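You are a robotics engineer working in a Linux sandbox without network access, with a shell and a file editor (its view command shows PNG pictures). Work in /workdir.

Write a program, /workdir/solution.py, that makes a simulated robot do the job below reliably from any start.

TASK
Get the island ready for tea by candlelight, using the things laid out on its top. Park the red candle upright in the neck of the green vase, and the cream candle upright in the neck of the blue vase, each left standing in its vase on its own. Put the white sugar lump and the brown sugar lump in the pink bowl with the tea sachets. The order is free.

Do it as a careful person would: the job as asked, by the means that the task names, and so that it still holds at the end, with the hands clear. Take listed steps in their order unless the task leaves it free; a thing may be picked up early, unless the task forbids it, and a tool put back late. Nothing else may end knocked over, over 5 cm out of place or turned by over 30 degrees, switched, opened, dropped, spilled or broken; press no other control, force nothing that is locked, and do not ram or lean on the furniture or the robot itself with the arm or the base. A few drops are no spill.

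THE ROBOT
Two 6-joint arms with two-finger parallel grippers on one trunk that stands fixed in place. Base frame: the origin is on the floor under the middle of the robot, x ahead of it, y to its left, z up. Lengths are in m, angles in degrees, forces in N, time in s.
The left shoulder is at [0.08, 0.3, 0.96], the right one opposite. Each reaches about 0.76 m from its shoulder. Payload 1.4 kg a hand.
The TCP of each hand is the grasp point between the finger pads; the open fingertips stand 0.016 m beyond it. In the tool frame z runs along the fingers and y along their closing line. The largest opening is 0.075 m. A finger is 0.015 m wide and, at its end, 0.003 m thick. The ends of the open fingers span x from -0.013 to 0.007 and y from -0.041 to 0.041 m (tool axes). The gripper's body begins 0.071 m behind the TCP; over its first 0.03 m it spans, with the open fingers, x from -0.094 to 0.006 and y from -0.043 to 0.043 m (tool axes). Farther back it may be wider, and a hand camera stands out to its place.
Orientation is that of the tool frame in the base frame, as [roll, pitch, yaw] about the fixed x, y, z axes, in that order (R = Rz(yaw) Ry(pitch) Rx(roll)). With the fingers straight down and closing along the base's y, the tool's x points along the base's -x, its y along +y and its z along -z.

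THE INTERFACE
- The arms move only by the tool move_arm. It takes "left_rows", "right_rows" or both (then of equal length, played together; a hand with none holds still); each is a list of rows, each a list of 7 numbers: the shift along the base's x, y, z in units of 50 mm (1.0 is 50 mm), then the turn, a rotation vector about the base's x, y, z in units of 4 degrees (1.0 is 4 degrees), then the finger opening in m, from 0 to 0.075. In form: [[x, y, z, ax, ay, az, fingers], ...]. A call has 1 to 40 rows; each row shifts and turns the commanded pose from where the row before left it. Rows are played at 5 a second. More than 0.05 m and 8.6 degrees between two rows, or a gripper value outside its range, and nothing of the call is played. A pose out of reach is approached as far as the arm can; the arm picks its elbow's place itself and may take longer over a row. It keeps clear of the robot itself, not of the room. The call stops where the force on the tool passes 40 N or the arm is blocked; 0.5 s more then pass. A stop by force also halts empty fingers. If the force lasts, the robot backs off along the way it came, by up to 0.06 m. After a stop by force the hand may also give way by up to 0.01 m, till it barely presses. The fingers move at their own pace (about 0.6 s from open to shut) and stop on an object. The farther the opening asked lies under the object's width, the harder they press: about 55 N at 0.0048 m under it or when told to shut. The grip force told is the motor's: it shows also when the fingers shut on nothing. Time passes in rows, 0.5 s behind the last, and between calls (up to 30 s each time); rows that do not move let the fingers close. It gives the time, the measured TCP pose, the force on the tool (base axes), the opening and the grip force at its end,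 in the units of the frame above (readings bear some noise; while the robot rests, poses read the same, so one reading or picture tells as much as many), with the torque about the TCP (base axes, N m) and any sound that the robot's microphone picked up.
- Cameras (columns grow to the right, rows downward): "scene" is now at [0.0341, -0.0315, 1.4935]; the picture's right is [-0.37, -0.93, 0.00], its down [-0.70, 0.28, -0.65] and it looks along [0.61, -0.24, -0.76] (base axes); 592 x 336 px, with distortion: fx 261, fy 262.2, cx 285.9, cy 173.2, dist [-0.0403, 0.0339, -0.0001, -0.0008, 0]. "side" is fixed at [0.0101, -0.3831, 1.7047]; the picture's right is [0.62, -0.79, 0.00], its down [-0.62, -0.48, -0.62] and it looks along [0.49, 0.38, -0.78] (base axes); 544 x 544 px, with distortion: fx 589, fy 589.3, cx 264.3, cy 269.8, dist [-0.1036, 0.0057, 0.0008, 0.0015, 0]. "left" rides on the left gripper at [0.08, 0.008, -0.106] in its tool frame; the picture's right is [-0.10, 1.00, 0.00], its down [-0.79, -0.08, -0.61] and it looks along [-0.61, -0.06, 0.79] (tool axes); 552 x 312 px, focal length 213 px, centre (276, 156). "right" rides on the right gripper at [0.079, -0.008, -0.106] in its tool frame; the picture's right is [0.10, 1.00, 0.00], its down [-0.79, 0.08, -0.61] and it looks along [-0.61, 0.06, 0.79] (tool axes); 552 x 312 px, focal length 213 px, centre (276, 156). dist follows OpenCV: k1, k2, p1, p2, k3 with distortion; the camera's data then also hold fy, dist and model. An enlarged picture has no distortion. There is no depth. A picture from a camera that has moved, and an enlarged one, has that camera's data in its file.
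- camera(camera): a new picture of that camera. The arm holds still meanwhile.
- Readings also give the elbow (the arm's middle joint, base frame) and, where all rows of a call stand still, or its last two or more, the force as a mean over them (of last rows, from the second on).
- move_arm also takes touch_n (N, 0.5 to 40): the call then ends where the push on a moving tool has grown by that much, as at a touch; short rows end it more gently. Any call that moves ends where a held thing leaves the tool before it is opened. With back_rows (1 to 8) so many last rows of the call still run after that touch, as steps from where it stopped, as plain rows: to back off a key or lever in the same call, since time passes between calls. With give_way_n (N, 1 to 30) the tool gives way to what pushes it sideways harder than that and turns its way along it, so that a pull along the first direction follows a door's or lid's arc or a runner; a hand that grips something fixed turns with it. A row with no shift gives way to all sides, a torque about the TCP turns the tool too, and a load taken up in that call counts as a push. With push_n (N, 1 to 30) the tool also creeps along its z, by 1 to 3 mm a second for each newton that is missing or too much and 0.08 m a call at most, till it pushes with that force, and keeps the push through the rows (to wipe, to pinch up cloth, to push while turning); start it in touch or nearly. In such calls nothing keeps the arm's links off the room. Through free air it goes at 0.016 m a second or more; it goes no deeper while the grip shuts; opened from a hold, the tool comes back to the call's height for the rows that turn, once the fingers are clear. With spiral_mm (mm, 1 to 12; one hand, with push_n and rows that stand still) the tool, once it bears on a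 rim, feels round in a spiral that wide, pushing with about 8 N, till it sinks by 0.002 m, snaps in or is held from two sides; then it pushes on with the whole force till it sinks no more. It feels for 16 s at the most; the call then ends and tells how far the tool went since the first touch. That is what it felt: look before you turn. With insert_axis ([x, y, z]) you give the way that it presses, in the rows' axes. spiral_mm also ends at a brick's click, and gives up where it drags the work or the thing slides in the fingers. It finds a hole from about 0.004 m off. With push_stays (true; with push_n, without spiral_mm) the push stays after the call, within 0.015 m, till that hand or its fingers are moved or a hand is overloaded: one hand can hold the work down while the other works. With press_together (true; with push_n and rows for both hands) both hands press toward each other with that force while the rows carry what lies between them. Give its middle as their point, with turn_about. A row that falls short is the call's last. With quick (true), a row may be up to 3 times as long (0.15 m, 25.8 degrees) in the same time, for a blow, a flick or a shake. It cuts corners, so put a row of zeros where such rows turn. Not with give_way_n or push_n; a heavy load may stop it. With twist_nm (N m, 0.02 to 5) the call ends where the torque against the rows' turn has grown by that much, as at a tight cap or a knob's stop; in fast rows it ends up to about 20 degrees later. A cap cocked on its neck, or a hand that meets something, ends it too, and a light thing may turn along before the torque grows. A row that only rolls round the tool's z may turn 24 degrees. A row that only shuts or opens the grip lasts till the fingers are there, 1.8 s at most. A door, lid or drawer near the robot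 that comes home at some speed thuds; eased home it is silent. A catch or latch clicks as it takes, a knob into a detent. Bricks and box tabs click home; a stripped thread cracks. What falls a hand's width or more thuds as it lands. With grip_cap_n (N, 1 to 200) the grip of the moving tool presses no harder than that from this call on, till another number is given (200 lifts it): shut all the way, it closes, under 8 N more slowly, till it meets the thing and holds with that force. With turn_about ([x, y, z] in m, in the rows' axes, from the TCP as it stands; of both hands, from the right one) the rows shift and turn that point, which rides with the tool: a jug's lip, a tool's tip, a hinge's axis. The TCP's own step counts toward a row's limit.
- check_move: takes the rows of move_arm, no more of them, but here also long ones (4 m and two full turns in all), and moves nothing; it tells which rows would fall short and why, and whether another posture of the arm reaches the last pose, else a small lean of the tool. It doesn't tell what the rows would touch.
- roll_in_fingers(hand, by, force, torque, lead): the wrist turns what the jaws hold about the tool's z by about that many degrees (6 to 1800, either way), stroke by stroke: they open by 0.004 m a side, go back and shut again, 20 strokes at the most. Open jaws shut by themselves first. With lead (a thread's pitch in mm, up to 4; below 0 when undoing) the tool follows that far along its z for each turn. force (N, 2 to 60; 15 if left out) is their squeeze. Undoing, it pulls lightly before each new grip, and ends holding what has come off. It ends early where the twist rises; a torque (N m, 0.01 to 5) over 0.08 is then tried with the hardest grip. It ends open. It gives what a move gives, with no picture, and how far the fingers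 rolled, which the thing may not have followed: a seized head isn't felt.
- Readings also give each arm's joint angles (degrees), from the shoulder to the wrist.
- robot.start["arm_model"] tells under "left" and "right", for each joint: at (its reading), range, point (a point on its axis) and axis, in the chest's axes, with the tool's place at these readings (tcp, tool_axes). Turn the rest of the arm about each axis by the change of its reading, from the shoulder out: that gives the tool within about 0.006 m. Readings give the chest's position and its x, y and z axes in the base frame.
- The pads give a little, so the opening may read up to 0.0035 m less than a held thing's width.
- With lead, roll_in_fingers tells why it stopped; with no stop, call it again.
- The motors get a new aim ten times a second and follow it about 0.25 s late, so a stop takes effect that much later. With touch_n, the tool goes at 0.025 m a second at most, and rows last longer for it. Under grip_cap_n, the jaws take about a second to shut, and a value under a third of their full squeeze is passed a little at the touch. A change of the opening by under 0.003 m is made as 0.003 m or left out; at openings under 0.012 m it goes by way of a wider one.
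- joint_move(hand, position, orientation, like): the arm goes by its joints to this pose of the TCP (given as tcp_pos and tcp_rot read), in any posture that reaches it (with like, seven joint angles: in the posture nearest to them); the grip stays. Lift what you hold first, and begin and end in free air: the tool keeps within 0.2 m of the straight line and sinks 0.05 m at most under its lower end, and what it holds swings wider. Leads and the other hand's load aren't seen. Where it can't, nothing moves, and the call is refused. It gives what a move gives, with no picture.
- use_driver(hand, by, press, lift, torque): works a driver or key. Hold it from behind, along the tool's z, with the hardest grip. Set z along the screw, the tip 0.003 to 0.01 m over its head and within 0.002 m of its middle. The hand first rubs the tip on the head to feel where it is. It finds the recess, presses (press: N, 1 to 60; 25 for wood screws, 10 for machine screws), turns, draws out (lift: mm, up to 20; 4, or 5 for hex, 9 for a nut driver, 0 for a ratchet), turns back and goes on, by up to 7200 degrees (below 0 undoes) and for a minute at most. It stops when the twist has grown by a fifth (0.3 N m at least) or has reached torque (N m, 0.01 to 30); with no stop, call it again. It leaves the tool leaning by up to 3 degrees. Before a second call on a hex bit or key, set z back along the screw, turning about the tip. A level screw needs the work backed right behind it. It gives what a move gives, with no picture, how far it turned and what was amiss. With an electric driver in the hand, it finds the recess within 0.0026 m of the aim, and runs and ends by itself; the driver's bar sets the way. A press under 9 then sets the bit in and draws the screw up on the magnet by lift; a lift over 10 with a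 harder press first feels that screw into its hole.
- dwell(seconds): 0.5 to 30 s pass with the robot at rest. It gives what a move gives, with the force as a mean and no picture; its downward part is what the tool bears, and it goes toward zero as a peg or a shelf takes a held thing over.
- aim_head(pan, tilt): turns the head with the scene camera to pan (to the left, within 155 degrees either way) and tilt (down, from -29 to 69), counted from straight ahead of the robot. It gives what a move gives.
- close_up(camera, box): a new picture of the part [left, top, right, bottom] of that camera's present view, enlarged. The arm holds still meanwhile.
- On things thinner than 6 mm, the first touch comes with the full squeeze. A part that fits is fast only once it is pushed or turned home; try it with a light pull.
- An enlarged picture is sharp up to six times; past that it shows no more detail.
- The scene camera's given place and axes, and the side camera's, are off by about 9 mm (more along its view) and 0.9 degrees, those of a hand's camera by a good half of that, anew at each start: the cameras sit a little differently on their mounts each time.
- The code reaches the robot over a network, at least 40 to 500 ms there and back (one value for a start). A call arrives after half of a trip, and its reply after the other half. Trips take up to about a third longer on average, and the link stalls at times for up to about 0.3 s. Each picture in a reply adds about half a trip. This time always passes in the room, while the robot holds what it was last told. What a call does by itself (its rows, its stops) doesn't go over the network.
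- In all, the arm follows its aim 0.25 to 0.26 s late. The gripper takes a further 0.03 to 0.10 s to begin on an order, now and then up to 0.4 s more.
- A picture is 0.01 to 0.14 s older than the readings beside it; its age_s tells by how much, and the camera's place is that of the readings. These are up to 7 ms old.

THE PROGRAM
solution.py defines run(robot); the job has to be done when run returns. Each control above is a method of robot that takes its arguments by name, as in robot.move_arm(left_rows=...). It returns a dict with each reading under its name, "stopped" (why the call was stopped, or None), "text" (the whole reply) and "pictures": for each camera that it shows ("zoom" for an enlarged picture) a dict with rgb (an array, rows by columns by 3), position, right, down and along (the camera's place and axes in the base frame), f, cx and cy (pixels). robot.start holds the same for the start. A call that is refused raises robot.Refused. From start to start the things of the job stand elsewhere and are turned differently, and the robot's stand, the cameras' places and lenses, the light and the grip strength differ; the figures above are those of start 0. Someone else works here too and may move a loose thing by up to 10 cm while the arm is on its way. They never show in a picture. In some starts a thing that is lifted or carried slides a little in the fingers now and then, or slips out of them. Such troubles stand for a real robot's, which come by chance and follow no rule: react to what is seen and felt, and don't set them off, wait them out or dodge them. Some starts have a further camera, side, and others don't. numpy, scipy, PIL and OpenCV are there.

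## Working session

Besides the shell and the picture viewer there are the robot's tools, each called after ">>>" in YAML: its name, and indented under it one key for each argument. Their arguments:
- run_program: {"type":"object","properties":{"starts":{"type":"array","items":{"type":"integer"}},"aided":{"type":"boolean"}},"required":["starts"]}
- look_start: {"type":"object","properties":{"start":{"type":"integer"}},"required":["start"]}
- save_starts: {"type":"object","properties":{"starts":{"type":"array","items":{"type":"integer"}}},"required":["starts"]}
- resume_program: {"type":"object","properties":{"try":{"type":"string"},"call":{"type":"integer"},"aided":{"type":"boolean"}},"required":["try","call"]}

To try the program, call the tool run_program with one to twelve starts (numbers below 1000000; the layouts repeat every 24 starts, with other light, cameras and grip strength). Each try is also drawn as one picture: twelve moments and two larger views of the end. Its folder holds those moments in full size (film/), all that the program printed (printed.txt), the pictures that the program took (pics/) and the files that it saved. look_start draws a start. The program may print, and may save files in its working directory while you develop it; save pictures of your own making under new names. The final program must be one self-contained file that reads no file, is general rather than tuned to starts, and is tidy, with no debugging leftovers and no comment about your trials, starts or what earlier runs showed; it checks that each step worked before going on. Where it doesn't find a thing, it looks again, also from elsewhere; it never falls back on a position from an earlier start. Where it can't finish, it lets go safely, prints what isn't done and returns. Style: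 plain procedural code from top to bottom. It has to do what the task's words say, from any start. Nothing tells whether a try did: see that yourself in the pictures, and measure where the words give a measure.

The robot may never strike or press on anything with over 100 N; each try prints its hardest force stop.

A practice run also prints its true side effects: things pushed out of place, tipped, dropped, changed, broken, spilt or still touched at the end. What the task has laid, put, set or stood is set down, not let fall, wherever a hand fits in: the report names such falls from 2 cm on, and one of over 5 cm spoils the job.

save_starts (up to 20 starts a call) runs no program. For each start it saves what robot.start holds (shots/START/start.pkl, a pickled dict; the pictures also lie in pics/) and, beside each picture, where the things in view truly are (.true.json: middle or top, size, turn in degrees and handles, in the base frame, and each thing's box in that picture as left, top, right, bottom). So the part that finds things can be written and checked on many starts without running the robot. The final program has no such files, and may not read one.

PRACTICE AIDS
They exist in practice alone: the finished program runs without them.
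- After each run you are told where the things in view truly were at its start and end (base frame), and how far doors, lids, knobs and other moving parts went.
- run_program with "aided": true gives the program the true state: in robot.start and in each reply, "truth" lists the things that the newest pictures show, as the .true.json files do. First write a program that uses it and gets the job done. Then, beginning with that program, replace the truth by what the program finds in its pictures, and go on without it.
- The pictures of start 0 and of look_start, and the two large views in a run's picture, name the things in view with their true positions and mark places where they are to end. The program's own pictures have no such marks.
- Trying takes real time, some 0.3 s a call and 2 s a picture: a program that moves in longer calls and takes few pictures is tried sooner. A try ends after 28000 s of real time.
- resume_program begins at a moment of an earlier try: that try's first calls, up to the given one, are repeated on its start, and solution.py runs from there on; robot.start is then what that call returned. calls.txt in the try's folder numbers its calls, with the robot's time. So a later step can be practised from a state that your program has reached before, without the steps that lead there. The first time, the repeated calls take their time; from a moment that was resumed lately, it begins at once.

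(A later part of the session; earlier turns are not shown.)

```bash
cd /workdir; sed -n 470,900p main.py
```

```text
    """Map how far each spot of the wooden top lies from its edge, the hob, the tray and anything unknown."""
    view = take_picture(w, "scene")
    cells = np.stack(np.meshgrid(*map(np.arange, MAP_CELLS), indexing="ij"), -1)
    pixels = project(w, view, np.concatenate([MAP_ORIGIN + MAP_STEP * cells, np.full(MAP_CELLS + (1,), TABLE)], -1))
    wood = likeness(sample(view.tones, pixels), "wood") * in_view(view, pixels)
    wood = (cv2.GaussianBlur(wood.astype(np.float32), (0, 0), 1.5) > 0.5).astype(np.uint8)
    shaded = sample(silhouettes(w, view).astype(np.uint8), pixels)
    disc = cv2.getStructuringElement(cv2.MORPH_ELLIPSE, (11, 11))
    bare = cv2.morphologyEx(cv2.morphologyEx(wood | shaded, cv2.MORPH_CLOSE, disc), cv2.MORPH_OPEN, disc)
    _, labels, stats, _ = cv2.connectedComponentsWithStats(bare)
    bare = (labels == 1 + stats[1:, cv2.CC_STAT_AREA].argmax()).astype(np.uint8)
    bare &= cv2.fillConvexPoly(np.zeros_like(bare), cv2.convexHull(cv2.findNonZero(bare & wood)), 1)
    w.room = cv2.distanceTransform(np.pad(bare, 1), cv2.DIST_L2, 5)[1:-1, 1:-1] * MAP_STEP


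def room_at(w, P):
    cell = np.clip(np.round((P[..., :2] - MAP_ORIGIN) / MAP_STEP), 0, np.array(MAP_CELLS) - 1).astype(int)
    return w.room[cell[..., 0], cell[..., 1]]


# ---------------------------------------------------------------- fitting outlines to pictures

def outline(w, view, name, x):
    """Points along a thing's outline: where they are on the thing, in the picture, and the outward normals."""
    p, R = thing_pose(w, name, x)
    pieces = shape_of(w, name)
    flats = [project(w, view, p + piece @ R.T, x).astype(np.float32) for piece in pieces]
    hulls = [cv2.convexHull(flat, returnPoints=False)[:, 0] for flat in flats]
    depths = [(p + piece @ R.T - camera_pose(w, view, x)[0]) @ camera_pose(w, view, x)[1][:, 2] for piece in pieces]
    parts = []
    for k, (piece, flat, first, depth) in enumerate(zip(pieces, flats, hulls, depths)):
        second = np.roll(first, -1)
        lengths = np.linalg.norm(flat[second] - flat[first], axis=1) + 1e-6
        passed = np.r_[0, np.cumsum(lengths)]
        steps = np.linspace(0, passed[-1], int(np.clip(passed[-1] / 3, 40, 200)), endpoint=False)
        edge = np.searchsorted(passed, steps, "right") - 1
        i, j, share = first[edge], second[edge], (steps - passed[edge]) / lengths[edge]
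        pixels = flat[i] + (flat[j] - flat[i]) * share[:, None]
        normals = (flat[j] - flat[i])[:, ::-1] * [1, -1] / lengths[edge, None]
        normals *= np.sign(((pixels - flat[first].mean(0)) * normals).sum(1))[:, None]
        keep = np.minimum(depth[i], depth[j]) > 0.02
        for m in range(len(pieces)):
            if m != k:
                keep &= [cv2.pointPolygonTest(flats[m][hulls[m]], (float(u), float(v)), True) < -1 for u, v in pixels]
        share = share * depth[i] / np.maximum(share * depth[i] + (1 - share) * depth[j], 1e-6)
        parts.append([a[keep] for a in (piece[i] + (piece[j] - piece[i]) * share[:, None], pixels, normals)])
    return [np.concatenate(a) for a in zip(*parts)]


def hidden(w, eye, P, things, arms):
    """Which of the points P are hidden from an eye by the named things or by the arms, given as {hand: joints}."""
    distance = np.linalg.norm(eye - P, axis=-1, keepdims=True)
    toward = (eye - P) / distance
    ray = P[..., None, :] + toward[..., None, :] * np.minimum(np.arange(0.008, 0.45, 0.011), distance)[..., None]
    covered = np.zeros(toward.shape[:-1], bool)
    for name in things:
        covered |= (gap_to(w, name, ray) < 0.001).any(-1)
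    for hand, q in arms.items():
        centres, radii = arm_balls(hand, q, w.width[hand])
        arm = chain(hand, q)
        centres, radii = np.vstack([centres, np.linspace(arm.root, arm.elbow, 5)]), np.r_[radii, [0.055] * 5]
        offset = centres - P[..., None, :]
        along = np.clip((offset * toward[..., None, :]).sum(-1), 0, distance)
        covered |= (np.linalg.norm(offset - along[..., None] * toward[..., None, :], axis=-1) < 1.1 * radii + 0.003).any(-1)
    return covered


def visible_outline(w, view, name, x):
    """The part of the outline that nothing known is in front of, and its share of the whole."""
    local, pixels, normals = outline(w, view, name, x)
    keep = in_view(view, pixels)
    if kind(name) == "fingers":
        keep &= local[:, 2] > -0.011
    elif keep.any():
        p, R = thing_pose(w, name, x)
        others = [other for other in w.turned if other != name and (kind(name), kind(other)) != ("bowl", "lump")]
        arms = {hand: joints(w, hand, x) for hand in HANDS if hand != view.camera}
        keep &= (likeness(sample(view.tones, pixels[:, None])[:, 0], "black") < 0.8) | (view.camera == "scene")
        keep[keep] = ~hidden(w, camera_pose(w, view, x)[0], p + local[keep] @ R.T, others, arms)
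    return local[keep], pixels[keep], normals[keep], keep.mean() if len(keep) else 0.0


def contrast(view, like, pixels, normals, gap):
    """How much more the inside of an outline looks like the thing than the outside does."""
    return ((sample(like, pixels - gap * normals) - sample(like, pixels + gap * normals)) * in_view(view, pixels)).mean(-1)


def best_shift(view, name, pixels, normals, reach):
    like = likeness(view.tones, colour_of(name))
    best, step = np.zeros(2), max(1.0, reach / 16)
    for span, step in ((reach, step), (step, step / 3)):
        axis = np.arange(-span, span + step / 2, step)
        shifts = best + np.stack(np.meshgrid(axis, axis), -1).reshape(-1, 2)
        scores = contrast(view, like, shifts[:, None] + pixels, normals, max(2.5, step))
        best = shifts[np.argmax(scores - 0.03 * (np.linalg.norm(shifts, axis=1) / reach) ** 2)]
    return best, scores.max()


def find_edges(view, name, pixels, normals, reach):
    """Seek the thing's edge along each normal: its offset, and its sharpness, which is 0 where there is none."""
    offsets = np.arange(-reach - 4, reach + 4.1, 0.5)
    track = pixels[:, None] + offsets[:, None] * normals[:, None]
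    tones = sample(view.tones, track)
    total = np.cumsum(likeness(tones, colour_of(name)), 1)
    drop = np.clip((2 * total[:, 8:-8] - total[:, :-16] - total[:, 16:]) / 8, 0, 1)
    slope = np.linalg.norm((tones[:, 9:-7] - tones[:, 7:-9]) * [1, 1, 0.35], axis=-1)
    own_finger = (likeness(tones[:, 16:], "black") > 0.6) & (kind(name) != "fingers")
    strength = drop ** 2 * slope * in_view(view, track[:, 8:-8]) * ~own_finger
    rows, peak = np.arange(len(pixels)), strength.argmax(1)
    near = np.clip(peak[:, None] + np.arange(-2, 3), 0, strength.shape[1] - 1)
    weights = strength[rows[:, None], near] ** 2 + 1e-12
    found = (drop[rows, peak] > 0.25) & (strength[rows, peak] > 0.003) & (slope[rows, peak] > 0.02)
    return (offsets[8:-8][near] * weights).sum(1) / weights.sum(1), slope[rows, peak] * found


def agreement(w, view, name, pixels, normals):
    """The share of an outline that has the thing's colour inside and not outside; a glaze mirrors near its edge."""
    scale = pixels_per_mm(w, view, name)
    depths = 1.5 + scale * np.array([0.3, 1, 3, 6] if kind(name) in ("vase", "bowl") else [0.3, 1])
    inner = sample(view.tones, pixels[:, None] - depths[:, None] * normals[:, None])
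    outer = sample(view.tones, (pixels + (2 + 0.8 * scale) * normals)[:, None])[:, 0]
    agrees = likeness(inner, colour_of(name)).max(1) - likeness(outer, colour_of(name)) > 0.3
    return agrees.sum() / max((agrees | (likeness(outer, "black") < 0.6) | (kind(name) == "fingers")).sum(), 12)


def pixel_slopes(w, view, name, local, x):
    """Pixels of points on a thing, and their derivatives by the state."""
    states = x + 1e-5 * np.vstack([np.zeros(len(x)), np.eye(len(x))])
    p, R = thing_pose(w, name, states)
    pixels = project(w, view, p[:, None] + local @ inverse(R), states)
    return pixels[0], np.moveaxis(pixels[1:] - pixels[0], 0, -1) / 1e-5


def pixels_per_mm(w, view, name):
    return 0.001 * view.f / np.linalg.norm(place_of(w, name) - camera_pose(w, view)[0])


def fuse(w, x, marks):
    """One step of an iterated Kalman update from marks: (derivatives, misfits, their covariance)."""
    information, pull = np.zeros_like(w.cov), np.zeros_like(x)
    for slopes, misfit, noise in marks:
        weighted = np.linalg.solve(noise, slopes).T
        information += weighted @ slopes
        pull += weighted @ (misfit + slopes @ (x - w.x))
    cov = np.linalg.solve(np.eye(len(x)) + w.cov @ information, w.cov)
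    return w.x + cov @ pull, (cov + cov.T) / 2


def match(w, view, names):
    """Fit the named things to a picture.  Gives the new state, its covariance and, for each thing
    that should be in sight, the share of its outline that was found."""
    x, cov, marks, sights, quality, reach = w.x, w.cov, [], [], {}, 4.0
    for name in names:
        local, pixels, normals, share = visible_outline(w, view, name, x)
        if len(local) < 12 or share < 0.15:
            continue
        quality[name] = 0.0
        sights.append(pixel_slopes(w, view, name, local, x)[1])
        slopes = sights[-1].mean(0)
        doubt = np.sqrt(np.linalg.eigvalsh(slopes @ cov @ slopes.T).max())
        shift, score = best_shift(view, name, pixels, normals, min(3 * doubt + 3, 120))
        if score > 0.15:
            marks.append((slopes, shift + slopes @ (x - w.x), np.eye(2) * (1.5 + 0.1 * doubt) ** 2))
            x, cov = fuse(w, w.x, marks)
    for slopes in sights:
        reach = max(reach, 2 * np.sqrt(((slopes @ cov) * slopes).sum((1, 2)).max()))
    for reach in np.round(2 * np.geomspace(min(reach, 20), 3, 5)) / 2:
        marks = []
        for name in quality:
            local, pixels, normals, _ = visible_outline(w, view, name, x)
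            if len(local) < 6:
                continue
            quality[name] = agreement(w, view, name, pixels, normals)
            offsets, sharpness = find_edges(view, name, pixels, normals, reach)
            found = sharpness > 0
            if found.sum() >= 6:
                normals, offsets = normals[found], offsets[found]
                slopes = np.einsum("ni,nij->nj", normals, pixel_slopes(w, view, name, local[found], x)[1])
                error = np.hypot(0.5, 0.25 * pixels_per_mm(w, view, name))
                own = 4 * (error ** 2 + (0.05 / sharpness[found]) ** 2) * (1 + (offsets / max(1.5 * error, reach / 2.5)) ** 2) ** 2
                marks.append((slopes, offsets, np.diag(own) + error ** 2 * (1 + 0.5 * normals @ normals.T)))
        x, cov = fuse(w, x, marks)
    return x, cov, quality


def observe(w, view, names, least=0.45):
    """Learn from the things that a picture shows as expected.  Gives those, and the ones that are missing."""
    names, missing = [name for name in names if name in w.turned or kind(name) == "fingers"], []
    while True:
        x, cov, quality = match(w, view, names)
        worst = min(quality, key=quality.get, default=None)
        if worst is None or quality[worst] >= least:
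            w.x, w.cov = x, cov
            return list(quality), missing
        names.remove(worst)
        if visible_outline(w, view, worst, w.x)[3] > 0.45:
            missing.append(worst)


# ---------------------------------------------------------------- keeping clear

def minimise(w, cost, low, high, count=300, rounds=8, first=()):
    """An evolutionary search for the numbers between low and high that cost least: gives them and their cost."""
    low, high = np.array(low, float), np.array(high, float)
    trials = np.vstack([*first, w.random.uniform(low, high, (4 * count, len(low)))])
    costs = cost(trials)
    for step in np.geomspace(0.12, 0.01, rounds):
        best = np.argsort(costs)[:count // 15]
        parents = trials[w.random.choice(best, count)]
        children = np.clip(parents + step * (high - low) * w.random.normal(size=parents.shape), low, high)
        trials, costs = np.vstack([trials[best], children]), np.r_[costs[best], cost(children)]
    return trials[costs.argmin()], costs.min()


def shortfall(have, need):
    """A cost that is 0 where there is all that is needed, and 1 where there is nothing."""
    return (np.maximum(need - have, 0) / need) ** 2


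def strain(w, hand, q):
    read = q - joint_error(w, hand)
    return shortfall(np.minimum(read - LOWEST, HIGHEST - read).min(-1), 8 * DEG)


def things_gap(w, P, skip=()):
    """Distance from points to the robot's trunk and the things that stand about."""
    gap = np.hypot(P[..., 0], P[..., 1]) - 0.13
    for name in w.turned:
        if name not in skip and w.holder[name] is None:
            gap = np.minimum(gap, gap_to(w, name, P))
    return gap


def arm_gap(w, hand, P, q=None):
    """Distance from points to an arm, as it stands or at joint angles q."""
    arm = chain(hand, joints(w, hand) if q is None else q)
    palm = arm.p + arm.R @ [-0.04, 0, -0.075]
    bones = [(arm.root, arm.elbow, 0.08), (arm.elbow, arm.wrist, 0.07), (arm.wrist, arm.knuckle, 0.08),
             (arm.knuckle, palm, 0.07), (palm, arm.p, 0.05), (palm, arm.p + arm.R @ LENS[hand], 0.04)]
    return np.min([segment_gap(P, a, b) - radius for a, b, radius in bones], 0)


def load_balls(name, p, R):
    balls = LOAD_BALLS[kind(name)]
    return p[..., None, :] + balls[:, :3] @ inverse(R), balls[:, 3]


def clearance(w, hand, q):
    """How far an arm at joint angles q, with what it holds, stays from the table, the things and the other arm.
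    While a vase or the bowl is unaccounted for, it could stand anywhere on the table."""
    centres, radii = arm_balls(hand, q, w.width[hand])
    load = load_of(w, hand)
    if load:
        arm = chain(hand, q)
        more = load_balls(load, *compose((arm.p, arm.R), own_pose(w, load)))
        centres, radii = np.concatenate([centres, more[0]], -2), np.r_[radii, more[1]]
    gap = np.minimum(things_gap(w, centres), np.minimum(centres[..., 2] - TABLE, arm_gap(w, OTHER[hand], centres)))
    if any(name not in w.turned for name in GOALS.values()):
        gap = np.minimum(gap, column_gap(0.4 - centres[..., 0], centres[..., 2] - TABLE - VASE_RIM))
    return (gap - radii).min(-1)


def route(w, hand, goal, margin):
    """A smooth path of joint angles that keeps a margin where its ends allow, and a load low over the table."""
    start, load = joints(w, hand), load_of(w, hand)
    ends = clearance(w, hand, np.array([start, goal]))
    span = min(1.0, 0.25 + abs(goal - start).max())

    def paths(bends, count):
        t = np.linspace(0, 1, count)[:, None]
        return start + t * (goal - start) + np.sin(np.pi * t * [1, 2, 3]) / [1, 2, 4] @ bends.reshape(-1, 3, 6)

    def lack(q):
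        steps = np.linalg.norm(np.diff(q, axis=1, prepend=q[:, :1]) * [0.5, 0.45, 0.4, 0.25, 0.2, 0.1], axis=-1)
        gone = np.cumsum(steps, 1)
        need = np.minimum(margin, np.minimum(ends[0] + 0.2 * gone, ends[1] + 0.2 * (gone[:, -1:] - gone)))
        return (need - clearance(w, hand, q)) / np.maximum(need, 0.01), gone[:, -1]

    def cost(bends):
        q = paths(bends, 26)
        short, length = lack(q)
        short = np.maximum(short, 0) ** 2 + np.maximum(strain(w, hand, q) - strain(w, hand, q[:, [0, -1]]).max(), 0)
        total = 3 * short.max(1) + 10 * short.mean(1) + 0.3 * length
        if load:
            arm = chain(hand, q)
            at = arm.p + arm.R @ own_pose(w, load)[0]
            total += (2 * (at[..., 2] - TABLE) + 0.5 * shortfall(room_at(w, at), 0.07)).mean(1)
        return total

    best = np.zeros(18)
    if not load and lack(paths(best, 60))[0].max() < 0.05:
        return paths(best, 60)[0]
    for count, width in ((90, 0.4), (150, 0.8), (300, 0.8)):
        best = minimise(w, cost, [-width * span] * 18, [width * span] * 18, count, 10, [best])[0]
        q = paths(best, 90)
        if lack(q)[0].max() < 0.45 and strain(w, hand, q).max() < max(1, strain(w, hand, q[0, 0]) + 0.1):
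            return q[0]
    raise Setback(f"the {hand} arm finds no free way")


# ---------------------------------------------------------------- moving

def play(w, hand, aims):
    """Lead the arm's aim through some joint readings, let it come to rest, and check that all went well."""
    aims = np.vstack([w.aim[hand], aims, aims[-1], aims[-1]])
    arm = chain(hand, aims)
    turns = Rotation.from_matrix(arm.R[1:] @ inverse(arm.R[:-1])).as_rotvec()
    rows = np.c_[np.diff(arm.p, axis=0) / 0.05, turns / (4 * DEG), np.full(len(turns), w.grip[hand])]
    for part in np.array_split(np.arange(len(rows)), (len(rows) + 39) // 40):
        reply = w.robot.move_arm(**{hand + "_rows": rows[part].tolist()})
        take_readings(w, reply)
        w.aim[hand] = w.read[hand] if reply["stopped"] else aims[part[-1] + 1]
        load = load_of(w, hand)
        if load and w.width[hand] < 0.006:
            lose(w, load)
            raise Setback(f"the {load} has slipped out of the fingers")
        if reply["stopped"]:
            raise Setback(f"the {hand} arm was {reply['stopped']}")


def follow(w, hand, path, pace, lead=0.0):
    """Move along a path of true joint angles that begins where the arm is, starting and ending gently.
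    The soft joints trail their aim, which is to end with the given lead on them."""
    leads = np.linspace(w.aim[hand] - w.read[hand], lead + np.zeros(6), len(path))
    path = path - joint_error(w, hand) + leads
    path[1:] = np.clip(path[1:], LOWEST - 2 * DEG, HIGHEST + 2 * DEG)
    arm = chain(hand, path)
    turned = Rotation.from_matrix(arm.R[1:] @ inverse(arm.R[:-1])).magnitude()
    effort = np.max([np.linalg.norm(np.diff(arm.p, axis=0), axis=1) / 0.035, turned / (7 * DEG),
                     abs(np.diff(path, axis=0)).max(1) / (6 * DEG)], 0)
    effort = np.r_[0, np.cumsum(effort + 1e-9)]
    t = np.linspace(0, 1, int(1.5 * effort[-1] / pace) + 2)[1:]
    play(w, hand, np.stack([np.interp(t * t * (3 - 2 * t) * effort[-1], effort, joint) for joint in path.T], -1))


def travel(w, hand, goal, margin=0.04):
    if abs(goal - joints(w, hand)).max() > 1.5 * DEG:
        follow(w, hand, route(w, hand, goal, margin), 0.6 if load_of(w, hand) else 1.0)


def park(w, hand):
    if abs(PARKED[hand] - joints(w, hand)).max() > 10 * DEG and not load_of(w, hand):
        travel(w, hand, PARKED[hand])


def glide(w, hand, p, R):
    """Move the tool slowly along a straight line to a true pose."""
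    (now_p, now_R), t = tool_pose(w, hand), np.linspace(0, 1, 12)[:, None]
    path = solve(hand, now_p + t * (p - now_p), spin(t * Rotation.from_matrix(R @ now_R.T).as_rotvec()) @ now_R)
    if strain(w, hand, path[-1]) > 2:
        raise Setback(f"the {hand} arm cannot reach that far")
    pace = 0.2 if np.linalg.norm(p - now_p) < 0.04 else 0.35
    follow(w, hand, path, pace, np.clip(w.aim[hand] - w.read[hand], -2.5 * DEG, 2.5 * DEG))


def set_fingers(w, hand, width):
    w.grip[hand] = width
    play(w, hand, np.tile(w.aim[hand], (3, 1)))


def viewpoint(w, hand, spot, distance, wish, aim=(0, -0.35, 1)):
    """Joint angles at which a hand's camera has a free view of a spot; wish(q, eye) is a further cost."""
    def cost(q):
        arm = chain(hand, q)
        eye = arm.p + arm.R @ LENS[hand]
        sight = apply(inverse(arm.R @ LENS_AXES[hand]), spot - eye)
        way = spot + np.linspace(0.2, 1, 12)[:, None] * (eye - spot)[:, None]
        blocked = shortfall(np.minimum(things_gap(w, way), arm_gap(w, OTHER[hand], way) + 0.02).min(1), 0.015)
        return (10 * (1 - unit(sight) @ unit(np.array(aim))) + 0.5 * np.log(np.linalg.norm(sight, axis=1) / distance) ** 2
                + 8 * shortfall(clearance(w, hand, q), 0.07) + strain(w, hand, q) + 0.1 * blocked + wish(q, eye))

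    q = minimise(w, cost, LOWEST, HIGHEST, rounds=12)[0]
    if clearance(w, hand, q) < 0.04:
        raise Setback(f"the {hand} hand finds no place to look from")
    return q


# ---------------------------------------------------------------- finding things

MIDDLE = {"vase": 0.07, "bowl": 0.06, "candle": 0.01, "lump": 0.007}
SILHOUETTE = {"vase": 0.0095, "bowl": 0.015, "candle": 0.0033, "lump": 0.00035}
LOOKALIKE_TURNS = {"vase": [0], "bowl": [0], "candle": [0, np.pi], "lump": [0, 30 * DEG, 60 * DEG]}


def candidates(w, view, name):
    """Blobs that have a thing's colour and about its size, the likeliest first: their pixel, place and yaw."""
    mask = (likeness(view.tones, colour_of(name)) > 0.5) & ~silhouettes(w, view)
    _, labels, stats, middles = cv2.connectedComponentsWithStats(mask.astype(np.uint8))
    height, (eye, axes) = TABLE + MIDDLE[kind(name)], camera_pose(w, view)
    spots = unproject(w, view, middles, height)
    areas = stats[:, cv2.CC_STAT_AREA] * ((spots - eye) @ axes[:, 2]) ** 3 / np.linalg.norm(spots - eye, axis=1) / view.f ** 2
    misfits = abs(np.log(areas / SILHOUETTE[kind(name)]))
    likely = (misfits < 1.2) & (spots[:, 0] > 0.25) & (np.hypot(spots[:, 0], spots[:, 1]) < 1.15)
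    if kind(name) in THICKNESS:
        likely &= room_at(w, spots) > 0
    blobs = []
    misfits += 4 * np.linalg.norm(spots - w.last_seen.get(name, work_middle(w)), axis=1)
    for k in sorted(np.flatnonzero(likely[1:]) + 1, key=lambda k: misfits[k]):
        patch = unproject(w, view, np.argwhere(labels == k)[:, ::-1], height)[:, :2]
        longest = np.linalg.svd(patch - patch.mean(0), full_matrices=False)[2][0]
        blobs.append((middles[k], spots[k], np.arctan2(longest[1], longest[0])))
    return blobs


def find_in(w, view, name):
    """Take a close look at each candidate in a picture, till the thing's outline fits one of them."""
    for pixel, spot, yaw in candidates(w, view, name)[:4]:
        believe_on_table(w, name, spot, yaw, 0.2, 20 * DEG if kind(name) == "lump" else 5 * DEG)
        slopes = pixel_slopes(w, view, name, np.zeros((1, 3)), w.x)[1][0]
        doubt = (4 if kind(name) == "lump" else 15) * pixels_per_mm(w, view, name)
        w.x, w.cov = fuse(w, w.x, [(slopes, np.zeros(2), doubt ** 2 * np.eye(2))])
        close, fits = take_picture(w, view.camera, points_of(w, name), 12), []
        for extra in LOOKALIKE_TURNS[kind(name)]:
            w.turned[name] = turn(2, yaw + extra)
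            x, cov, quality = match(w, close, [name])
            fits.append((quality.get(name, 0), x, cov, w.turned[name]))
        best = max(fits, key=lambda fit: fit[0])
        if best[0] > 0.68:
            w.x, w.cov, w.turned[name] = best[1:]
            return True
        forget(w, name)
    return False


def square(middle, half):
    return np.array([(middle[0] + dx, middle[1] + dy, TABLE + dz)
                     for dx in (-half, half) for dy in (-half, half) for dz in (0, 0.05)])


def search_pictures(w, name):
    """Pictures in which a lost thing may show: from the head first, then from the hands."""
```

```bash
cd /workdir; sed -n 900,1330p main.py; cat dev/debug.py dev/build.sh
```

```text
    """Pictures in which a lost thing may show: from the head first, then from the hands."""
    if name in w.last_seen:
        yield take_picture(w, "scene", square(w.last_seen[name], 0.13))
    for hand in HANDS:
        park(w, hand)
    yield take_picture(w, "scene")
    middle = w.last_seen.get(name, work_middle(w))
    tiles = [np.array([x, y, TABLE]) for x in (0.44, 0.68) for y in np.arange(-0.6, 0.61, 0.24)]
    tiles.sort(key=lambda tile: np.linalg.norm(tile - middle))
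    for tile in tiles:
        if w.room is None or room_at(w, square(tile, 0.08)).max() > 0:
            yield take_picture(w, "scene", square(tile, 0.13))
    for tile in tiles[:5]:
        hand = "left" if tile[1] > 0 else "right"
        if not load_of(w, hand):
            travel(w, hand, viewpoint(w, hand, tile, 0.35, lambda q, eye: 0.5 * np.linalg.norm((eye - tile)[:, :2], axis=1)))
            yield look(w, hand)
            park(w, hand)


def find(w, name):
    return any(find_in(w, view, name) for view in search_pictures(w, name))


def look(w, camera, points=None):
    """Take a picture and learn from all that it shows.  The view tells what was seen and what was missed."""
    view = take_picture(w, camera, points)
    view.seen, view.missed = observe(w, view, [name for name in THINGS if kind(name) != "lump" or not w.holder.get(name)])
    return view


def survey(w):
    """Turn the head to the things, map the table and find them all."""
    aim_head(w, 0, 45)
    for name in THINGS[:2]:
        find(w, name)
    middle = work_middle(w)
    aim_head(w, np.arctan2(middle[1], middle[0]) / DEG, 45)
    for name in THINGS[:3]:
        if name not in w.turned:
            find(w, name)
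    map_table(w)
    for name in THINGS[3:]:
        find(w, name)


def calibrate(w, hand):
    """Fit a hand's camera to its fingertips, then the arm's joints to views of the things from several postures."""
    spots = np.array([(x, y, TABLE) for x in np.arange(0.35, 0.7, 0.02) for y in np.arange(-0.6, 0.6, 0.02)])
    free = np.minimum(np.minimum(room_at(w, spots), things_gap(w, spots)), 0.1)
    spot = spots[np.argmax(free - 0.1 * np.linalg.norm(spots - shoulder(hand), axis=1))]
    travel(w, hand, viewpoint(w, hand, spot, 0.24, lambda q, eye: 0.1 * q[:, 5] ** 2, aim=(0, -0.08, 1)), 0.06)
    for width in (0.035, 0.055):
        set_fingers(w, hand, width)
        observe(w, take_picture(w, hand, points_of(w, hand + " fingers"), 20), [hand + " fingers"])
    set_fingers(w, hand, OPEN)
    for wrist in ((0, 0), (25, 65), (-25, 0), (0, -65)):
        def wish(q, eye):
            return 0.4 * ((q[:, 4:] - np.array(wrist) * DEG * SIDE[hand]) ** 2).sum(1)
        travel(w, hand, viewpoint(w, hand, work_middle(w) + 0.03 * UP, 0.33, wish), 0.06)
        look(w, hand)
    park(w, hand)


def get_ready(w):
    for hand in HANDS:
        p, R = tool_pose(w, hand)
        glide(w, hand, p + max(0, TABLE + 0.11 - p[2]) * UP, R)
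        park(w, hand)
    survey(w)
    for hand in HANDS:
        calibrate(w, hand)


def review(w):
    """Check with the head that the things are where they were, and give up those that are not."""
    loose = [name for name in w.turned if w.holder[name] is None]
    missed = look(w, "scene", np.vstack([points_of(w, name) for name in loose]) if loose else None).missed
    gone = [name for name in missed if name in loose and name not in w.placed
            and name in look(w, "scene", points_of(w, name)).missed]
    for name in gone:
        lose(w, name)
    if gone:
        raise Setback("the " + " and the ".join(gone) + " moved")


# ---------------------------------------------------------------- planning
# A grip is the tool's pose in the frame of the thing that it holds.  Costs are 0 where there is room
# all round and about 1 at a touch or at a joint's limit.

AFFORDABLE = 0.6
SPREAD = {"lump": 0.038, "candle": 0.044}
NEAR_WICK = 0.068
NECK = VASE_PROFILE[2, 0]
HOVER = VASE_RIM + 0.025


def grips_of(name, sides, tilts, rolls, shifts):
    """Grips on a thing that lies on the table: from its sides, tilted, rolled and shifted along its x axis."""
    side, tilt, roll, shift = (a.ravel() for a in np.meshgrid(sides, tilts, rolls, shifts, indexing="ij"))
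    R = turn(2, side * DEG) @ turn(0, roll * DEG) @ turn(1, (180 - tilt) * DEG)
    p = shift[:, None] * heading(0) - R @ [-0.001, 0, 0.01]
    corners = np.array([(x, y * SPREAD[kind(name)] / 2, 0.016) for x in (-0.005, 0.006) for y in (-1, 1)])
    p[:, 2] = 0.002 - RESTING[kind(name)] - (R[:, 2] @ corners.T).min(1)
    return SimpleNamespace(pose=(p, R), side=side, cost=0.15 * (tilt / 45) ** 2 + 0.15 * (roll / 8) ** 2)


def any_grips(name):
    if kind(name) == "lump":
        return grips_of(name, [0, 90, 180, 270], np.arange(-30, 51, 10), [-8, 0, 8], [0])
    grips = grips_of(name, [0, 180], np.arange(-30, 46, 7.5), [0], [-0.05, -0.025, 0, 0.025, 0.05])
    grips.cost += 3 * abs(grips.pose[0][:, 0])
    return grips


def one_of(grips, k):
    return grips.pose[0][k], grips.pose[1][k]


def pose_cost(w, hand, pose, width, skip):
    q = solve(hand, *pose)
    cost = np.array(strain(w, hand, q))
    near, body = cost < 1, 2 * len(FINGER)
    centres, radii = arm_balls(hand, q[near], width)
    gap = things_gap(w, centres, skip)
    gap[:, body:] = np.minimum(gap[:, body:], centres[:, body:, 2] - TABLE)
    cost += 1.0 * ~near + 0.02 * (q[..., 4:] ** 2).sum(-1)
    cost[near] += shortfall(gap - radii, np.where(np.arange(len(radii)) < body, 0.013, 0.025)).max(-1)
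    return cost


def above(pose, height):
    p, R = pose
    return p + height * unit(UP - R[..., 2]), R


def reach_cost(w, hand, name, tool):
    """The cost of coming down to a tool pose at which a thing is taken from the table or set on it."""
    return np.max([pose_cost(w, hand, above(tool, height), SPREAD[kind(name)], [name]) for height in (0, 0.03, 0.06)], 0)


def candle_pose(w, vase, way, height):
    """A candle's pose with its foot at some height in a vase.  The way in is a bearing, a lean that
    is taken back on the way down, and the height at which it is let go."""
    bearing, lean, last = np.moveaxis(way, -1, 0)
    height = np.maximum(height, last)
    R = turn(2, bearing) @ turn(1, -np.pi / 2 - lean * ramp(height, 0.06, VASE_RIM))
    pivot = np.maximum(height, NECK)
    return place_of(w, vase) + pivot[..., None] * UP - (CANDLE_FOOT + pivot - height)[..., None] * R[..., 0], R


def leaving(pose):
    p, R = pose
    return p - 0.055 * R[..., 2] + 0.02 * UP, R


def bearing_to(w, hand, name):
    toward = place_of(w, name) - shoulder(hand)
    return np.arctan2(toward[1], toward[0])


def plan_vase(w, hand, name, grip):
    """The best way into the vase for a candle in some grip, and its cost."""
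    vase, bearing = GOALS[name], bearing_to(w, hand, GOALS[name])

    def cost(way):
        tools = [compose(candle_pose(w, vase, way, height), grip) for height in (HOVER, 0.13, 0.07, 0)]
        costs = [pose_cost(w, hand, tool, 0.02, [name]) for tool in tools]
        costs += [pose_cost(w, hand, tool, OPEN, [name]) for tool in (tools[-1], leaving(tools[-1]))]
        return np.max(costs, 0) + 0.05 * (way[:, 0] - bearing) ** 2 + 4 * way[:, 1] ** 2 + 25 * (way[:, 2] - VASE_FLOOR)

    return minimise(w, cost, [bearing - 1, 0, VASE_FLOOR], [bearing + 1, 13 * DEG, VASE_FLOOR + 0.012], 45, 4)


def bowl_pose(w, way, held_at, back=0.0):
    """The tool's pose that has a lump over a spot in the bowl, or some way back from there."""
    bearing, pitch, roll = np.moveaxis(way[..., 3:], -1, 0)
    R = turn(2, bearing) @ turn(1, np.pi / 2 + pitch) @ turn(2, roll)
    return place_of(w, "pink bowl") + way[..., :3] - R @ held_at + back * unit(UP - 0.4 * heading(bearing)), R


def plan_bowl(w, hand, name, held_at):
    """The best way to set a lump down in the bowl, and its cost."""
    bearing, low = bearing_to(w, hand, "pink bowl"), SACHET_TOP + 0.014
    others = [place_of(w, other) - place_of(w, "pink bowl") for other in w.placed if kind(other) == "lump"]

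    def cost(way):
        costs = [pose_cost(w, hand, bowl_pose(w, way, held_at, back), 0.028, [name]) for back in (0, 0.025, 0.05)]
        total = np.max(costs, 0) + (np.hypot(way[:, 0], way[:, 1]) / 0.062) ** 4 + 0.3 * ((way[:, 2] - low) / 0.014) ** 2
        for other in others:
            total += shortfall(np.linalg.norm(way[:, :2] - other[:2], axis=1) - 0.012, 0.016)
        return total + 0.1 * way[:, 5] ** 2

    return minimise(w, cost, [-0.055, -0.055, low, bearing - 0.8, 0, -1.2],
                    [0.055, 0.055, low + 0.014, bearing + 0.8, 1.4, 1.2], 300, 10)


def final_grips(w, name):
    """For each hand, the grips with which it can bring a thing to its goal, at the cost of doing so."""
    found = {}
    for hand in HANDS:
        if kind(name) == "lump":
            grips = any_grips(name)
            goal_cost = plan_bowl(w, hand, name, np.array([0, 0, 0.01]))[1] + 0 * grips.cost
        else:
            grips = grips_of(name, [0], np.arange(-10, 21, 5), [0], [NEAR_WICK])
            goal_cost = np.array([plan_vase(w, hand, name, one_of(grips, k))[1] for k in range(len(grips.cost))])
        good = goal_cost < AFFORDABLE
        if good.any():
            found[hand] = SimpleNamespace(pose=one_of(grips, good), cost=(grips.cost + goal_cost)[good])
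    return found


def lying(name, spot):
    """The pose of a thing on the table at a spot: x, y and yaw."""
    return np.concatenate([spot[..., :2], 0 * spot[..., :1] + TABLE + RESTING[kind(name)]], -1), turn(2, spot[..., 2])


def plan_spot(w, hand, name, grip, finals):
    """The best spot to lay a thing down for one of the final grips, and its cost."""
    def cost(spot):
        p, R = lying(name, spot)
        centres, radii = load_balls(name, p, R)
        free = np.minimum(room_at(w, centres) - 0.025, things_gap(w, centres, [name])) - radii
        total = 2 * shortfall(free.min(1), 0.045) + reach_cost(w, hand, name, compose((p, R), grip))
        near = total < 1.5
        onward = np.full(len(spot), 10.0)
        for other, grips in finals.items():
            tools = compose((p[near, None], R[near, None]), grips.pose)
            onward[near] = np.minimum(onward[near], (reach_cost(w, other, name, tools) + grips.cost).min(1))
        return total + onward

    return minimise(w, cost, [0.3, -0.7, -1.5 * np.pi], [0.75, 0.7, 1.5 * np.pi], 240 if kind(name) == "candle" else 75, 6)


def plan_pick(w, name):
    """The hand and the grip to take a thing with, for its goal or else for a better spot; None if there is none."""
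    finals, pose, plans = final_grips(w, name), thing_pose(w, name), []
    for hand, grips in finals.items():
        reach = reach_cost(w, hand, name, compose(pose, grips.pose))
        plans += [(reach[k] + grips.cost[k], hand, one_of(grips, k)) for k in np.flatnonzero(reach < AFFORDABLE)]
    if finals and not any(plan[0] < AFFORDABLE for plan in plans):
        grips = any_grips(name)
        for hand in HANDS:
            costs = reach_cost(w, hand, name, compose(pose, grips.pose)) + grips.cost
            for side in set(grips.side):
                k = np.argmin(costs + 100 * (grips.side != side))
                if costs[k] < 1.3 * AFFORDABLE:
                    plans.append((costs[k] + plan_spot(w, hand, name, one_of(grips, k), finals)[1] + 0.3, hand, one_of(grips, k)))
    best = min(plans, key=lambda plan: plan[0], default=None)
    return best[1:] if best and best[0] < 4 * AFFORDABLE else None


# ---------------------------------------------------------------- handling

def settle(w, hand, target, tolerance, lever=0.03):
    """Bring the tool to the pose that target() gives, making up for the give and the friction of the joints."""
    for _ in range(5):
        (p, R), (now_p, now_R) = target(), tool_pose(w, hand)
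        if np.linalg.norm(p - now_p) + lever * Rotation.from_matrix(R @ now_R.T).magnitude() < tolerance:
            return
        glide(w, hand, p, R)


def held_grip(w, name):
    return reverse(own_pose(w, name))


def check_load(w, hand, name):
    """See how a candle lies in the fingers, where it may have slid."""
    if kind(name) == "candle":
        loosen(w, name, [0.005, 0, 0.002, 0, 5 * DEG, 0])
        look(w, hand, points_of(w, name))


def let_go(w, hand, name, width):
    p, R = thing_pose(w, name)
    believe(w, name, p, R, [0.006] * 3 + [4 * DEG] * 3)
    set_fingers(w, hand, width)


def pick(w, hand, name, grip):
    def target(height):
        return lambda: above(compose(thing_pose(w, name), grip), height)

    set_fingers(w, hand, SPREAD[kind(name)])
    travel(w, hand, solve(hand, *target(0.06)()))
    review(w)
    look(w, hand)
    for height in (0.025, 0.01, 0):
        if name not in look(w, hand, np.vstack([points_of(w, name), points_of(w, hand + " fingers")])).seen:
            lose(w, name)
            raise Setback(f"the {name} is not where it was")
        if reach_cost(w, hand, name, target(0)()) > 1.5 * AFFORDABLE:
            raise Setback(f"the {name} needs another grip")
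        settle(w, hand, target(height), 0.004 if height > 0.02 else 0.002)
    set_fingers(w, hand, 0.0)
    if abs(w.width[hand] - THICKNESS[kind(name)]) > 0.006:
        set_fingers(w, hand, SPREAD[kind(name)])
        lose(w, name)
        raise Setback(f"the fingers missed the {name}")
    p = compose(reverse(tool_pose(w, hand)), thing_pose(w, name))[0] * [1, 0, 1]
    believe(w, name, p, grip[1].T, [0.002, 0.0005, 0.002, DEG, 2 * DEG, DEG], hand)
    glide(w, hand, *above(tool_pose(w, hand), 0.06))


def set_down(w, hand, name):
    """Lay a held thing on the table, where it can be taken anew for its goal."""
    spot = plan_spot(w, hand, name, held_grip(w, name), final_grips(w, name))[0]

    def target(height):
        p, R = compose(lying(name, spot), held_grip(w, name))
        tips = p[2] + min(R[2] @ [x, 0, 0.016] for x in (-0.005, 0.006))
        return p + max(height, TABLE + 0.001 - tips) * UP, R

    travel(w, hand, solve(hand, *target(0.045)))
    review(w)
    check_load(w, hand, name)
    look(w, hand)
    settle(w, hand, lambda: target(0.01), 0.003, 0.1)
    look(w, "scene", points_of(w, name))
    settle(w, hand, lambda: target(-0.001), 0.002)
    let_go(w, hand, name, SPREAD[kind(name)])
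    believe_on_table(w, name, place_of(w, name), spot[2], 0.006, 4 * DEG)
    glide(w, hand, *above(tool_pose(w, hand), 0.06))
    if name not in look(w, hand, points_of(w, name)).seen:
        lose(w, name)


def put_in_bowl(w, hand, name, way):
    def target(back):
        return lambda: bowl_pose(w, way, own_pose(w, name)[0], back)

    travel(w, hand, solve(hand, *target(0.05)()), 0.03)
    review(w)
    look(w, hand)
    settle(w, hand, target(0.018), 0.004)
    look(w, hand)
    look(w, "scene", points_of(w, "pink bowl"))
    settle(w, hand, target(0), 0.0025)
    retreat = target(0.05)()
    let_go(w, hand, name, 0.028)
    glide(w, hand, *retreat)
    w.placed.add(name)
    look(w, hand)
    park(w, hand)
    look(w, "scene", points_of(w, "pink bowl"))


def stand_in_vase(w, hand, name, way):
    """Lower a candle into its vase, step by step under the eyes of the head and of the other hand."""
    vase, watcher = GOALS[name], OTHER[hand]

    def target(height):
        return lambda: compose(candle_pose(w, vase, way, height), held_grip(w, name))

    def watch():
        points = np.vstack([points_of(w, name), points_of(w, vase)])
        seen = [look(w, camera, points).seen for camera in (watcher, "scene")]
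        if not any(name in names and vase in names for names in seen):
            raise Setback(f"the {name} and the {vase} cannot be seen together")

    def from_the_side(q, eye):
        across = unit((eye - mouth) * [1, 1, 0]) @ unit((w.head.at - mouth) * [1, 1, 0])
        lowered = arm_gap(w, hand, chain(watcher, q).p, solve(hand, *target(0)()))
        return 0.5 * across ** 2 + 0.5 * unit(eye - mouth)[:, 2] ** 2 + 4 * shortfall(lowered, 0.12)

    travel(w, hand, solve(hand, *target(HOVER + 0.01)()))
    review(w)
    mouth = place_of(w, vase) + (VASE_RIM + 0.02) * UP
    travel(w, watcher, viewpoint(w, watcher, mouth, 0.3, from_the_side, (0, -0.25, 1)), 0.06)
    look(w, watcher)
    check_load(w, hand, name)
    for height in (VASE_RIM + 0.012, 0.135, 0.09, 0.03, 0):
        watch()
        settle(w, hand, target(height), 0.004, 0.17)
    retreat = leaving(tool_pose(w, hand))
    let_go(w, hand, name, OPEN)
    glide(w, hand, *retreat)
    w.placed.add(name)
    watch()


def deliver(w, hand, name):
    check_load(w, hand, name)
    if kind(name) == "lump":
        way, cost = plan_bowl(w, hand, name, own_pose(w, name)[0])
    else:
        way, cost = plan_vase(w, hand, name, held_grip(w, name))
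    if cost > 1.4 * AFFORDABLE:
        set_down(w, hand, name)
    elif kind(name) == "lump":
        put_in_bowl(w, hand, name, way)
    else:
        stand_in_vase(w, hand, name, way)


def fetch(w):
    """Pick up the first thing that can be brought nearer to its goal; tells whether there was one."""
    review(w)
    for name in GOALS:
        plan = name not in w.placed and name in w.turned and GOALS[name] in w.turned and plan_pick(w, name)
        if plan:
            park(w, OTHER[plan[0]])
            pick(w, plan[0], name, plan[1])
            return True
    return False


def run(robot):
    w = new_world(robot)
    get_ready(w)
    for _ in range(16):
        try:
            for name in THINGS:
                if name not in w.turned:
                    find(w, name)
            busy = [hand for hand in HANDS if load_of(w, hand)]
            if busy:
                deliver(w, busy[0], load_of(w, busy[0]))
            elif not fetch(w):
                break
        except Setback as setback:
            print(setback)
    for hand in HANDS:
        park(w, hand)
    print("not done:", [name for name in GOALS if name not in w.placed])


# ================================================================ DEV HOOK (not part of the final program)
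import pickle as _pickle, time as _time, traceback as _tb
np.set_printoptions(precision=1, suppress=True, linewidth=200)
_D = SimpleNamespace(log=None, n=0, truth=[], calls=0, t=0, w=None, last=None, pics=[])
def _log(*a):
    if _D.log is None: _D.log = open('log.txt', 'w')
    print(f'[c{_D.calls} t{_D.t:.0f} cpu{_time.process_time():.0f}]', *a, file=_D.log, flush=True)
class _Robot:
    def __init__(s, r): s._r = r; s.start = r.start; s.Refused = r.Refused
    def __getattr__(s, k):
        f = getattr(s._r, k)
        def g(**kw):
            rep = f(**kw); _D.calls += 1; _D.t = rep.get('t', _D.t); _D.last = rep
            if rep.get('truth'): _D.truth = rep['truth']
            if k == 'move_arm':
                h = 'left' if 'left_rows' in kw else 'right'
                _log('   move', h, len(kw[h + '_rows']), 'q', rep[h + '_joint angles'], 'F', rep[h + '_contact_force'], 'w', rep[h + '_gripper_width'], rep[h + '_finger_force'], (rep['stopped'] or '')[:90], [l for l in rep['text'].splitlines() if 'sound' in l or 'heard' in l or 'reach' in l] or '', {a: rep[a] for a in rep if 'sound' in a or 'heard' in a} or '')
            return rep
        return g
def _truth_of(w, name):
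    key = {'vase': 'vase', 'bowl': 'tea bowl', 'candle': 'dinner candle', 'lump': 'brown sugar lump' if name[0] == 'b' else 'sugar lump'}[kind(name)]
    tr = _D.truth['things'] if isinstance(_D.truth, dict) else _D.truth
    c = [t for t in tr if t['name'] == key and 'centre' in t]
    if not c: return None
    p = place_of(w, name)
    return min(c, key=lambda t: np.linalg.norm(np.array(t['centre'][:2]) - p[:2]))
def _err(w, name):
    if kind(name) == 'fingers' or name not in w.turned: return ''
    t = _truth_of(w, name)
    p, R = thing_pose(w, name)
    if t is None: return f'at {p*1000}'
    e = (p - t['centre']) * 1000
    if kind(name) in ('vase', 'bowl'): return f'e{e[:2]}'
    yaw = np.degrees(np.arctan2(R[1, 0], R[0, 0])); m = 90 if kind(name) == 'lump' else 360
    return f"e{e} yaw{(yaw - t.get('yaw', 0) + m / 2) % m - m / 2:.0f}" + (f" tilt est{np.degrees(np.arcsin(R[2,0])):.1f} true{t.get('tilt')}" if kind(name) == 'candle' and (t.get('tilt') or w.holder[name]) else '')
_take_picture, _view_of = take_picture, view_of
def view_of(camera, picture):
    v = _view_of(camera, picture); v.rgb = picture['rgb']; v.picture = picture; return v
def take_picture(w, camera, points=None, margin=8):
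    v = _take_picture(w, camera, points, margin); _D.n += 1; v.n = _D.n
    cv2.imwrite(f'v{v.n:03d}_{camera}.jpg', v.rgb[..., ::-1])
    if _SAVE:
        st = {k: x for k, x in vars(w).items() if k not in ('robot', 'room', 'head')}
        _pickle.dump((st, v.camera, v.picture, w.wood.get(camera), _D.truth), open(f'v{v.n:03d}.pkl', 'wb'))
    return v
def _draw(w, view, good, bad):
    im = view.rgb[..., ::-1].copy()
    for names, col in ((good, (0, 255, 0)), (bad, (255, 0, 255))):
        for name in names:
            if name in w.turned or kind(name) == 'fingers':
                for u in visible_outline(w, view, name, w.x)[1]: im[int(round(u[1])), int(round(u[0]))] = col
    cv2.imwrite(f'v{view.n:03d}_{view.camera}.jpg', im, [cv2.IMWRITE_JPEG_QUALITY, 95])
_match, _observe, _find_in, _map_table, _route, _new_world = match, observe, find_in, map_table, route, new_world
def match(w, view, names):
    r = _match(w, view, names); _D.q = r[2]; _D.qs.update({k: v for k, v in r[2].items()}); _D.view = view
    if len(names) == 1: _D.tried.append((view.n, round(float(r[2].get(names[0], -1)), 2)))
    return r
_D.qs = {}; _D.tried = []
def observe(w, view, names, *a, **k):
    _D.qs = {}
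    seen, missed = _observe(w, view, names, *a, **k)
    _log(f'v{view.n} {view.camera} f{view.f:.0f}', '; '.join(f"{n} {_D.qs[n]:.2f} {_err(w, n)}" for n in seen), ('MISSED ' + '; '.join(f'{n} {_D.qs.get(n,-1):.2f}' for n in missed)) if missed else '')
    _draw(w, view, seen, missed)
    return seen, missed
def find_in(w, view, name, *a, **k):
    _D.tried = []
    ok = _find_in(w, view, name, *a, **k)
    _log(f'find {name} in v{view.n}', ok, _D.tried, _err(w, name))
    if ok: _draw(w, _D.view, [name], [])
    return ok
def map_table(w):
    _map_table(w); cv2.imwrite('room.png', np.clip(w.room * 1500 + 60 * (w.room > 0), 0, 255).astype(np.uint8)[::-1, ::-1]); np.save('room.npy', w.room)
def route(w, hand, goal, margin):
    t = _time.process_time(); q = _route(w, hand, goal, margin); c = clearance(w, hand, q)
    _log(f'route {hand} to', np.degrees(goal), 'clear', c[::len(c) // 8] * 1000, f'min {c.min()*1000:.0f} cpu {_time.process_time() - t:.1f}')
    return q
def new_world(robot):
    _D.w = _new_world(robot); return _D.w
def _state(w):
    sd = np.sqrt(np.diag(w.cov))
    for k in SLOT:
        if kind(k) in ('mount', 'offset'):
            u = np.array([1000] * 3 + [1 / DEG] * 3) if kind(k) == 'mount' else 1 / DEG
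            _log(k, w.x[SLOT[k]] * u, '+-', sd[SLOT[k]] * u)
def _wrap(fn):
    f = globals().get(fn)
    if f is None: return
    def g(w, *a, **k):
        _log('>>', fn, *[x for x in a if isinstance(x, str)])
        r = f(w, *a, **k)
        if fn in ('calibrate',): _state(w)
        return r
    globals()[fn] = g
for _fn in ('calibrate', 'survey', 'fetch', 'pick', 'deliver', 'set_down', 'put_in_bowl', 'stand_in_vase', 'review'): _wrap(_fn)
_print = print
def print(*a, **k):
    if 'file' not in k: _log('PRINT', *a); return _print(str(a[0])[:70], *a[1:])
    _print(*a, **k)
_SAVE = True
_run = run
def run(robot):
    try:
        _run(_Robot(robot))
    except BaseException:
        _log(_tb.format_exc()); raise
    finally:
        if _D.w is not None: _state(_D.w)
        _print('calls', _D.calls, 'pics', _D.n, 't', _D.t, 'cpu', round(_time.process_time()))
_settle, _glide, _plan_pick, _plan_bowl, _plan_vase, _plan_spot = settle, glide, plan_pick, plan_bowl, plan_vase, plan_spot
def glide(w, hand, p, R, **k):
    q0 = joints(w, hand); _glide(w, hand, p, R, **k); a = tool_pose(w, hand)
    _log('   glide asked', np.degrees(solve(hand, p, R) - q0), 'miss', (a[0] - p) * 1000, 'dq', np.degrees(joints(w, hand) - solve(hand, p, R)), 'lead', np.degrees(w.aim[hand] - w.read[hand]))
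def plan_pick(w, name):
    t = _time.process_time(); _D.quiet = True; r = _plan_pick(w, name); _D.quiet = False
    _log('plan_pick', name, r and (r[0], r[1][0] * 1000, 'tool z', r[1][1][:, 2] * 100, 'q', np.degrees(solve(r[0], *compose(thing_pose(w, name), r[1])))), f'cpu {_time.process_time() - t:.1f}')
    return r
_D.quiet = False
def plan_bowl(w, hand, name, *a):
    r = _plan_bowl(w, hand, name, *a); _log('  plan_bowl', hand, r[0][:3] * 1000, np.degrees(r[0][3:]), f'{r[1]:.2f}'); return r
def plan_vase(w, hand, name, *a):
    r = _plan_vase(w, hand, name, *a)
    if not _D.quiet or r[1] < AFFORDABLE: _log('  plan_vase', hand, np.degrees(r[0][:2]), f'{r[0][2]*1000:.0f} {r[1]:.2f}')
    return r
def plan_spot(w, hand, name, *a):
    r = _plan_spot(w, hand, name, *a); _log('  plan_spot', hand, r[0][:2] * 1000, f'{np.degrees(r[0][2]):.0f} {r[1]:.2f}'); return r
#!/bin/sh
cd /workdir && cat main.py dev/debug.py "$@" > solution.py && python3 -c "import ast;ast.parse(open('solution.py').read())" && wc -l main.py
```

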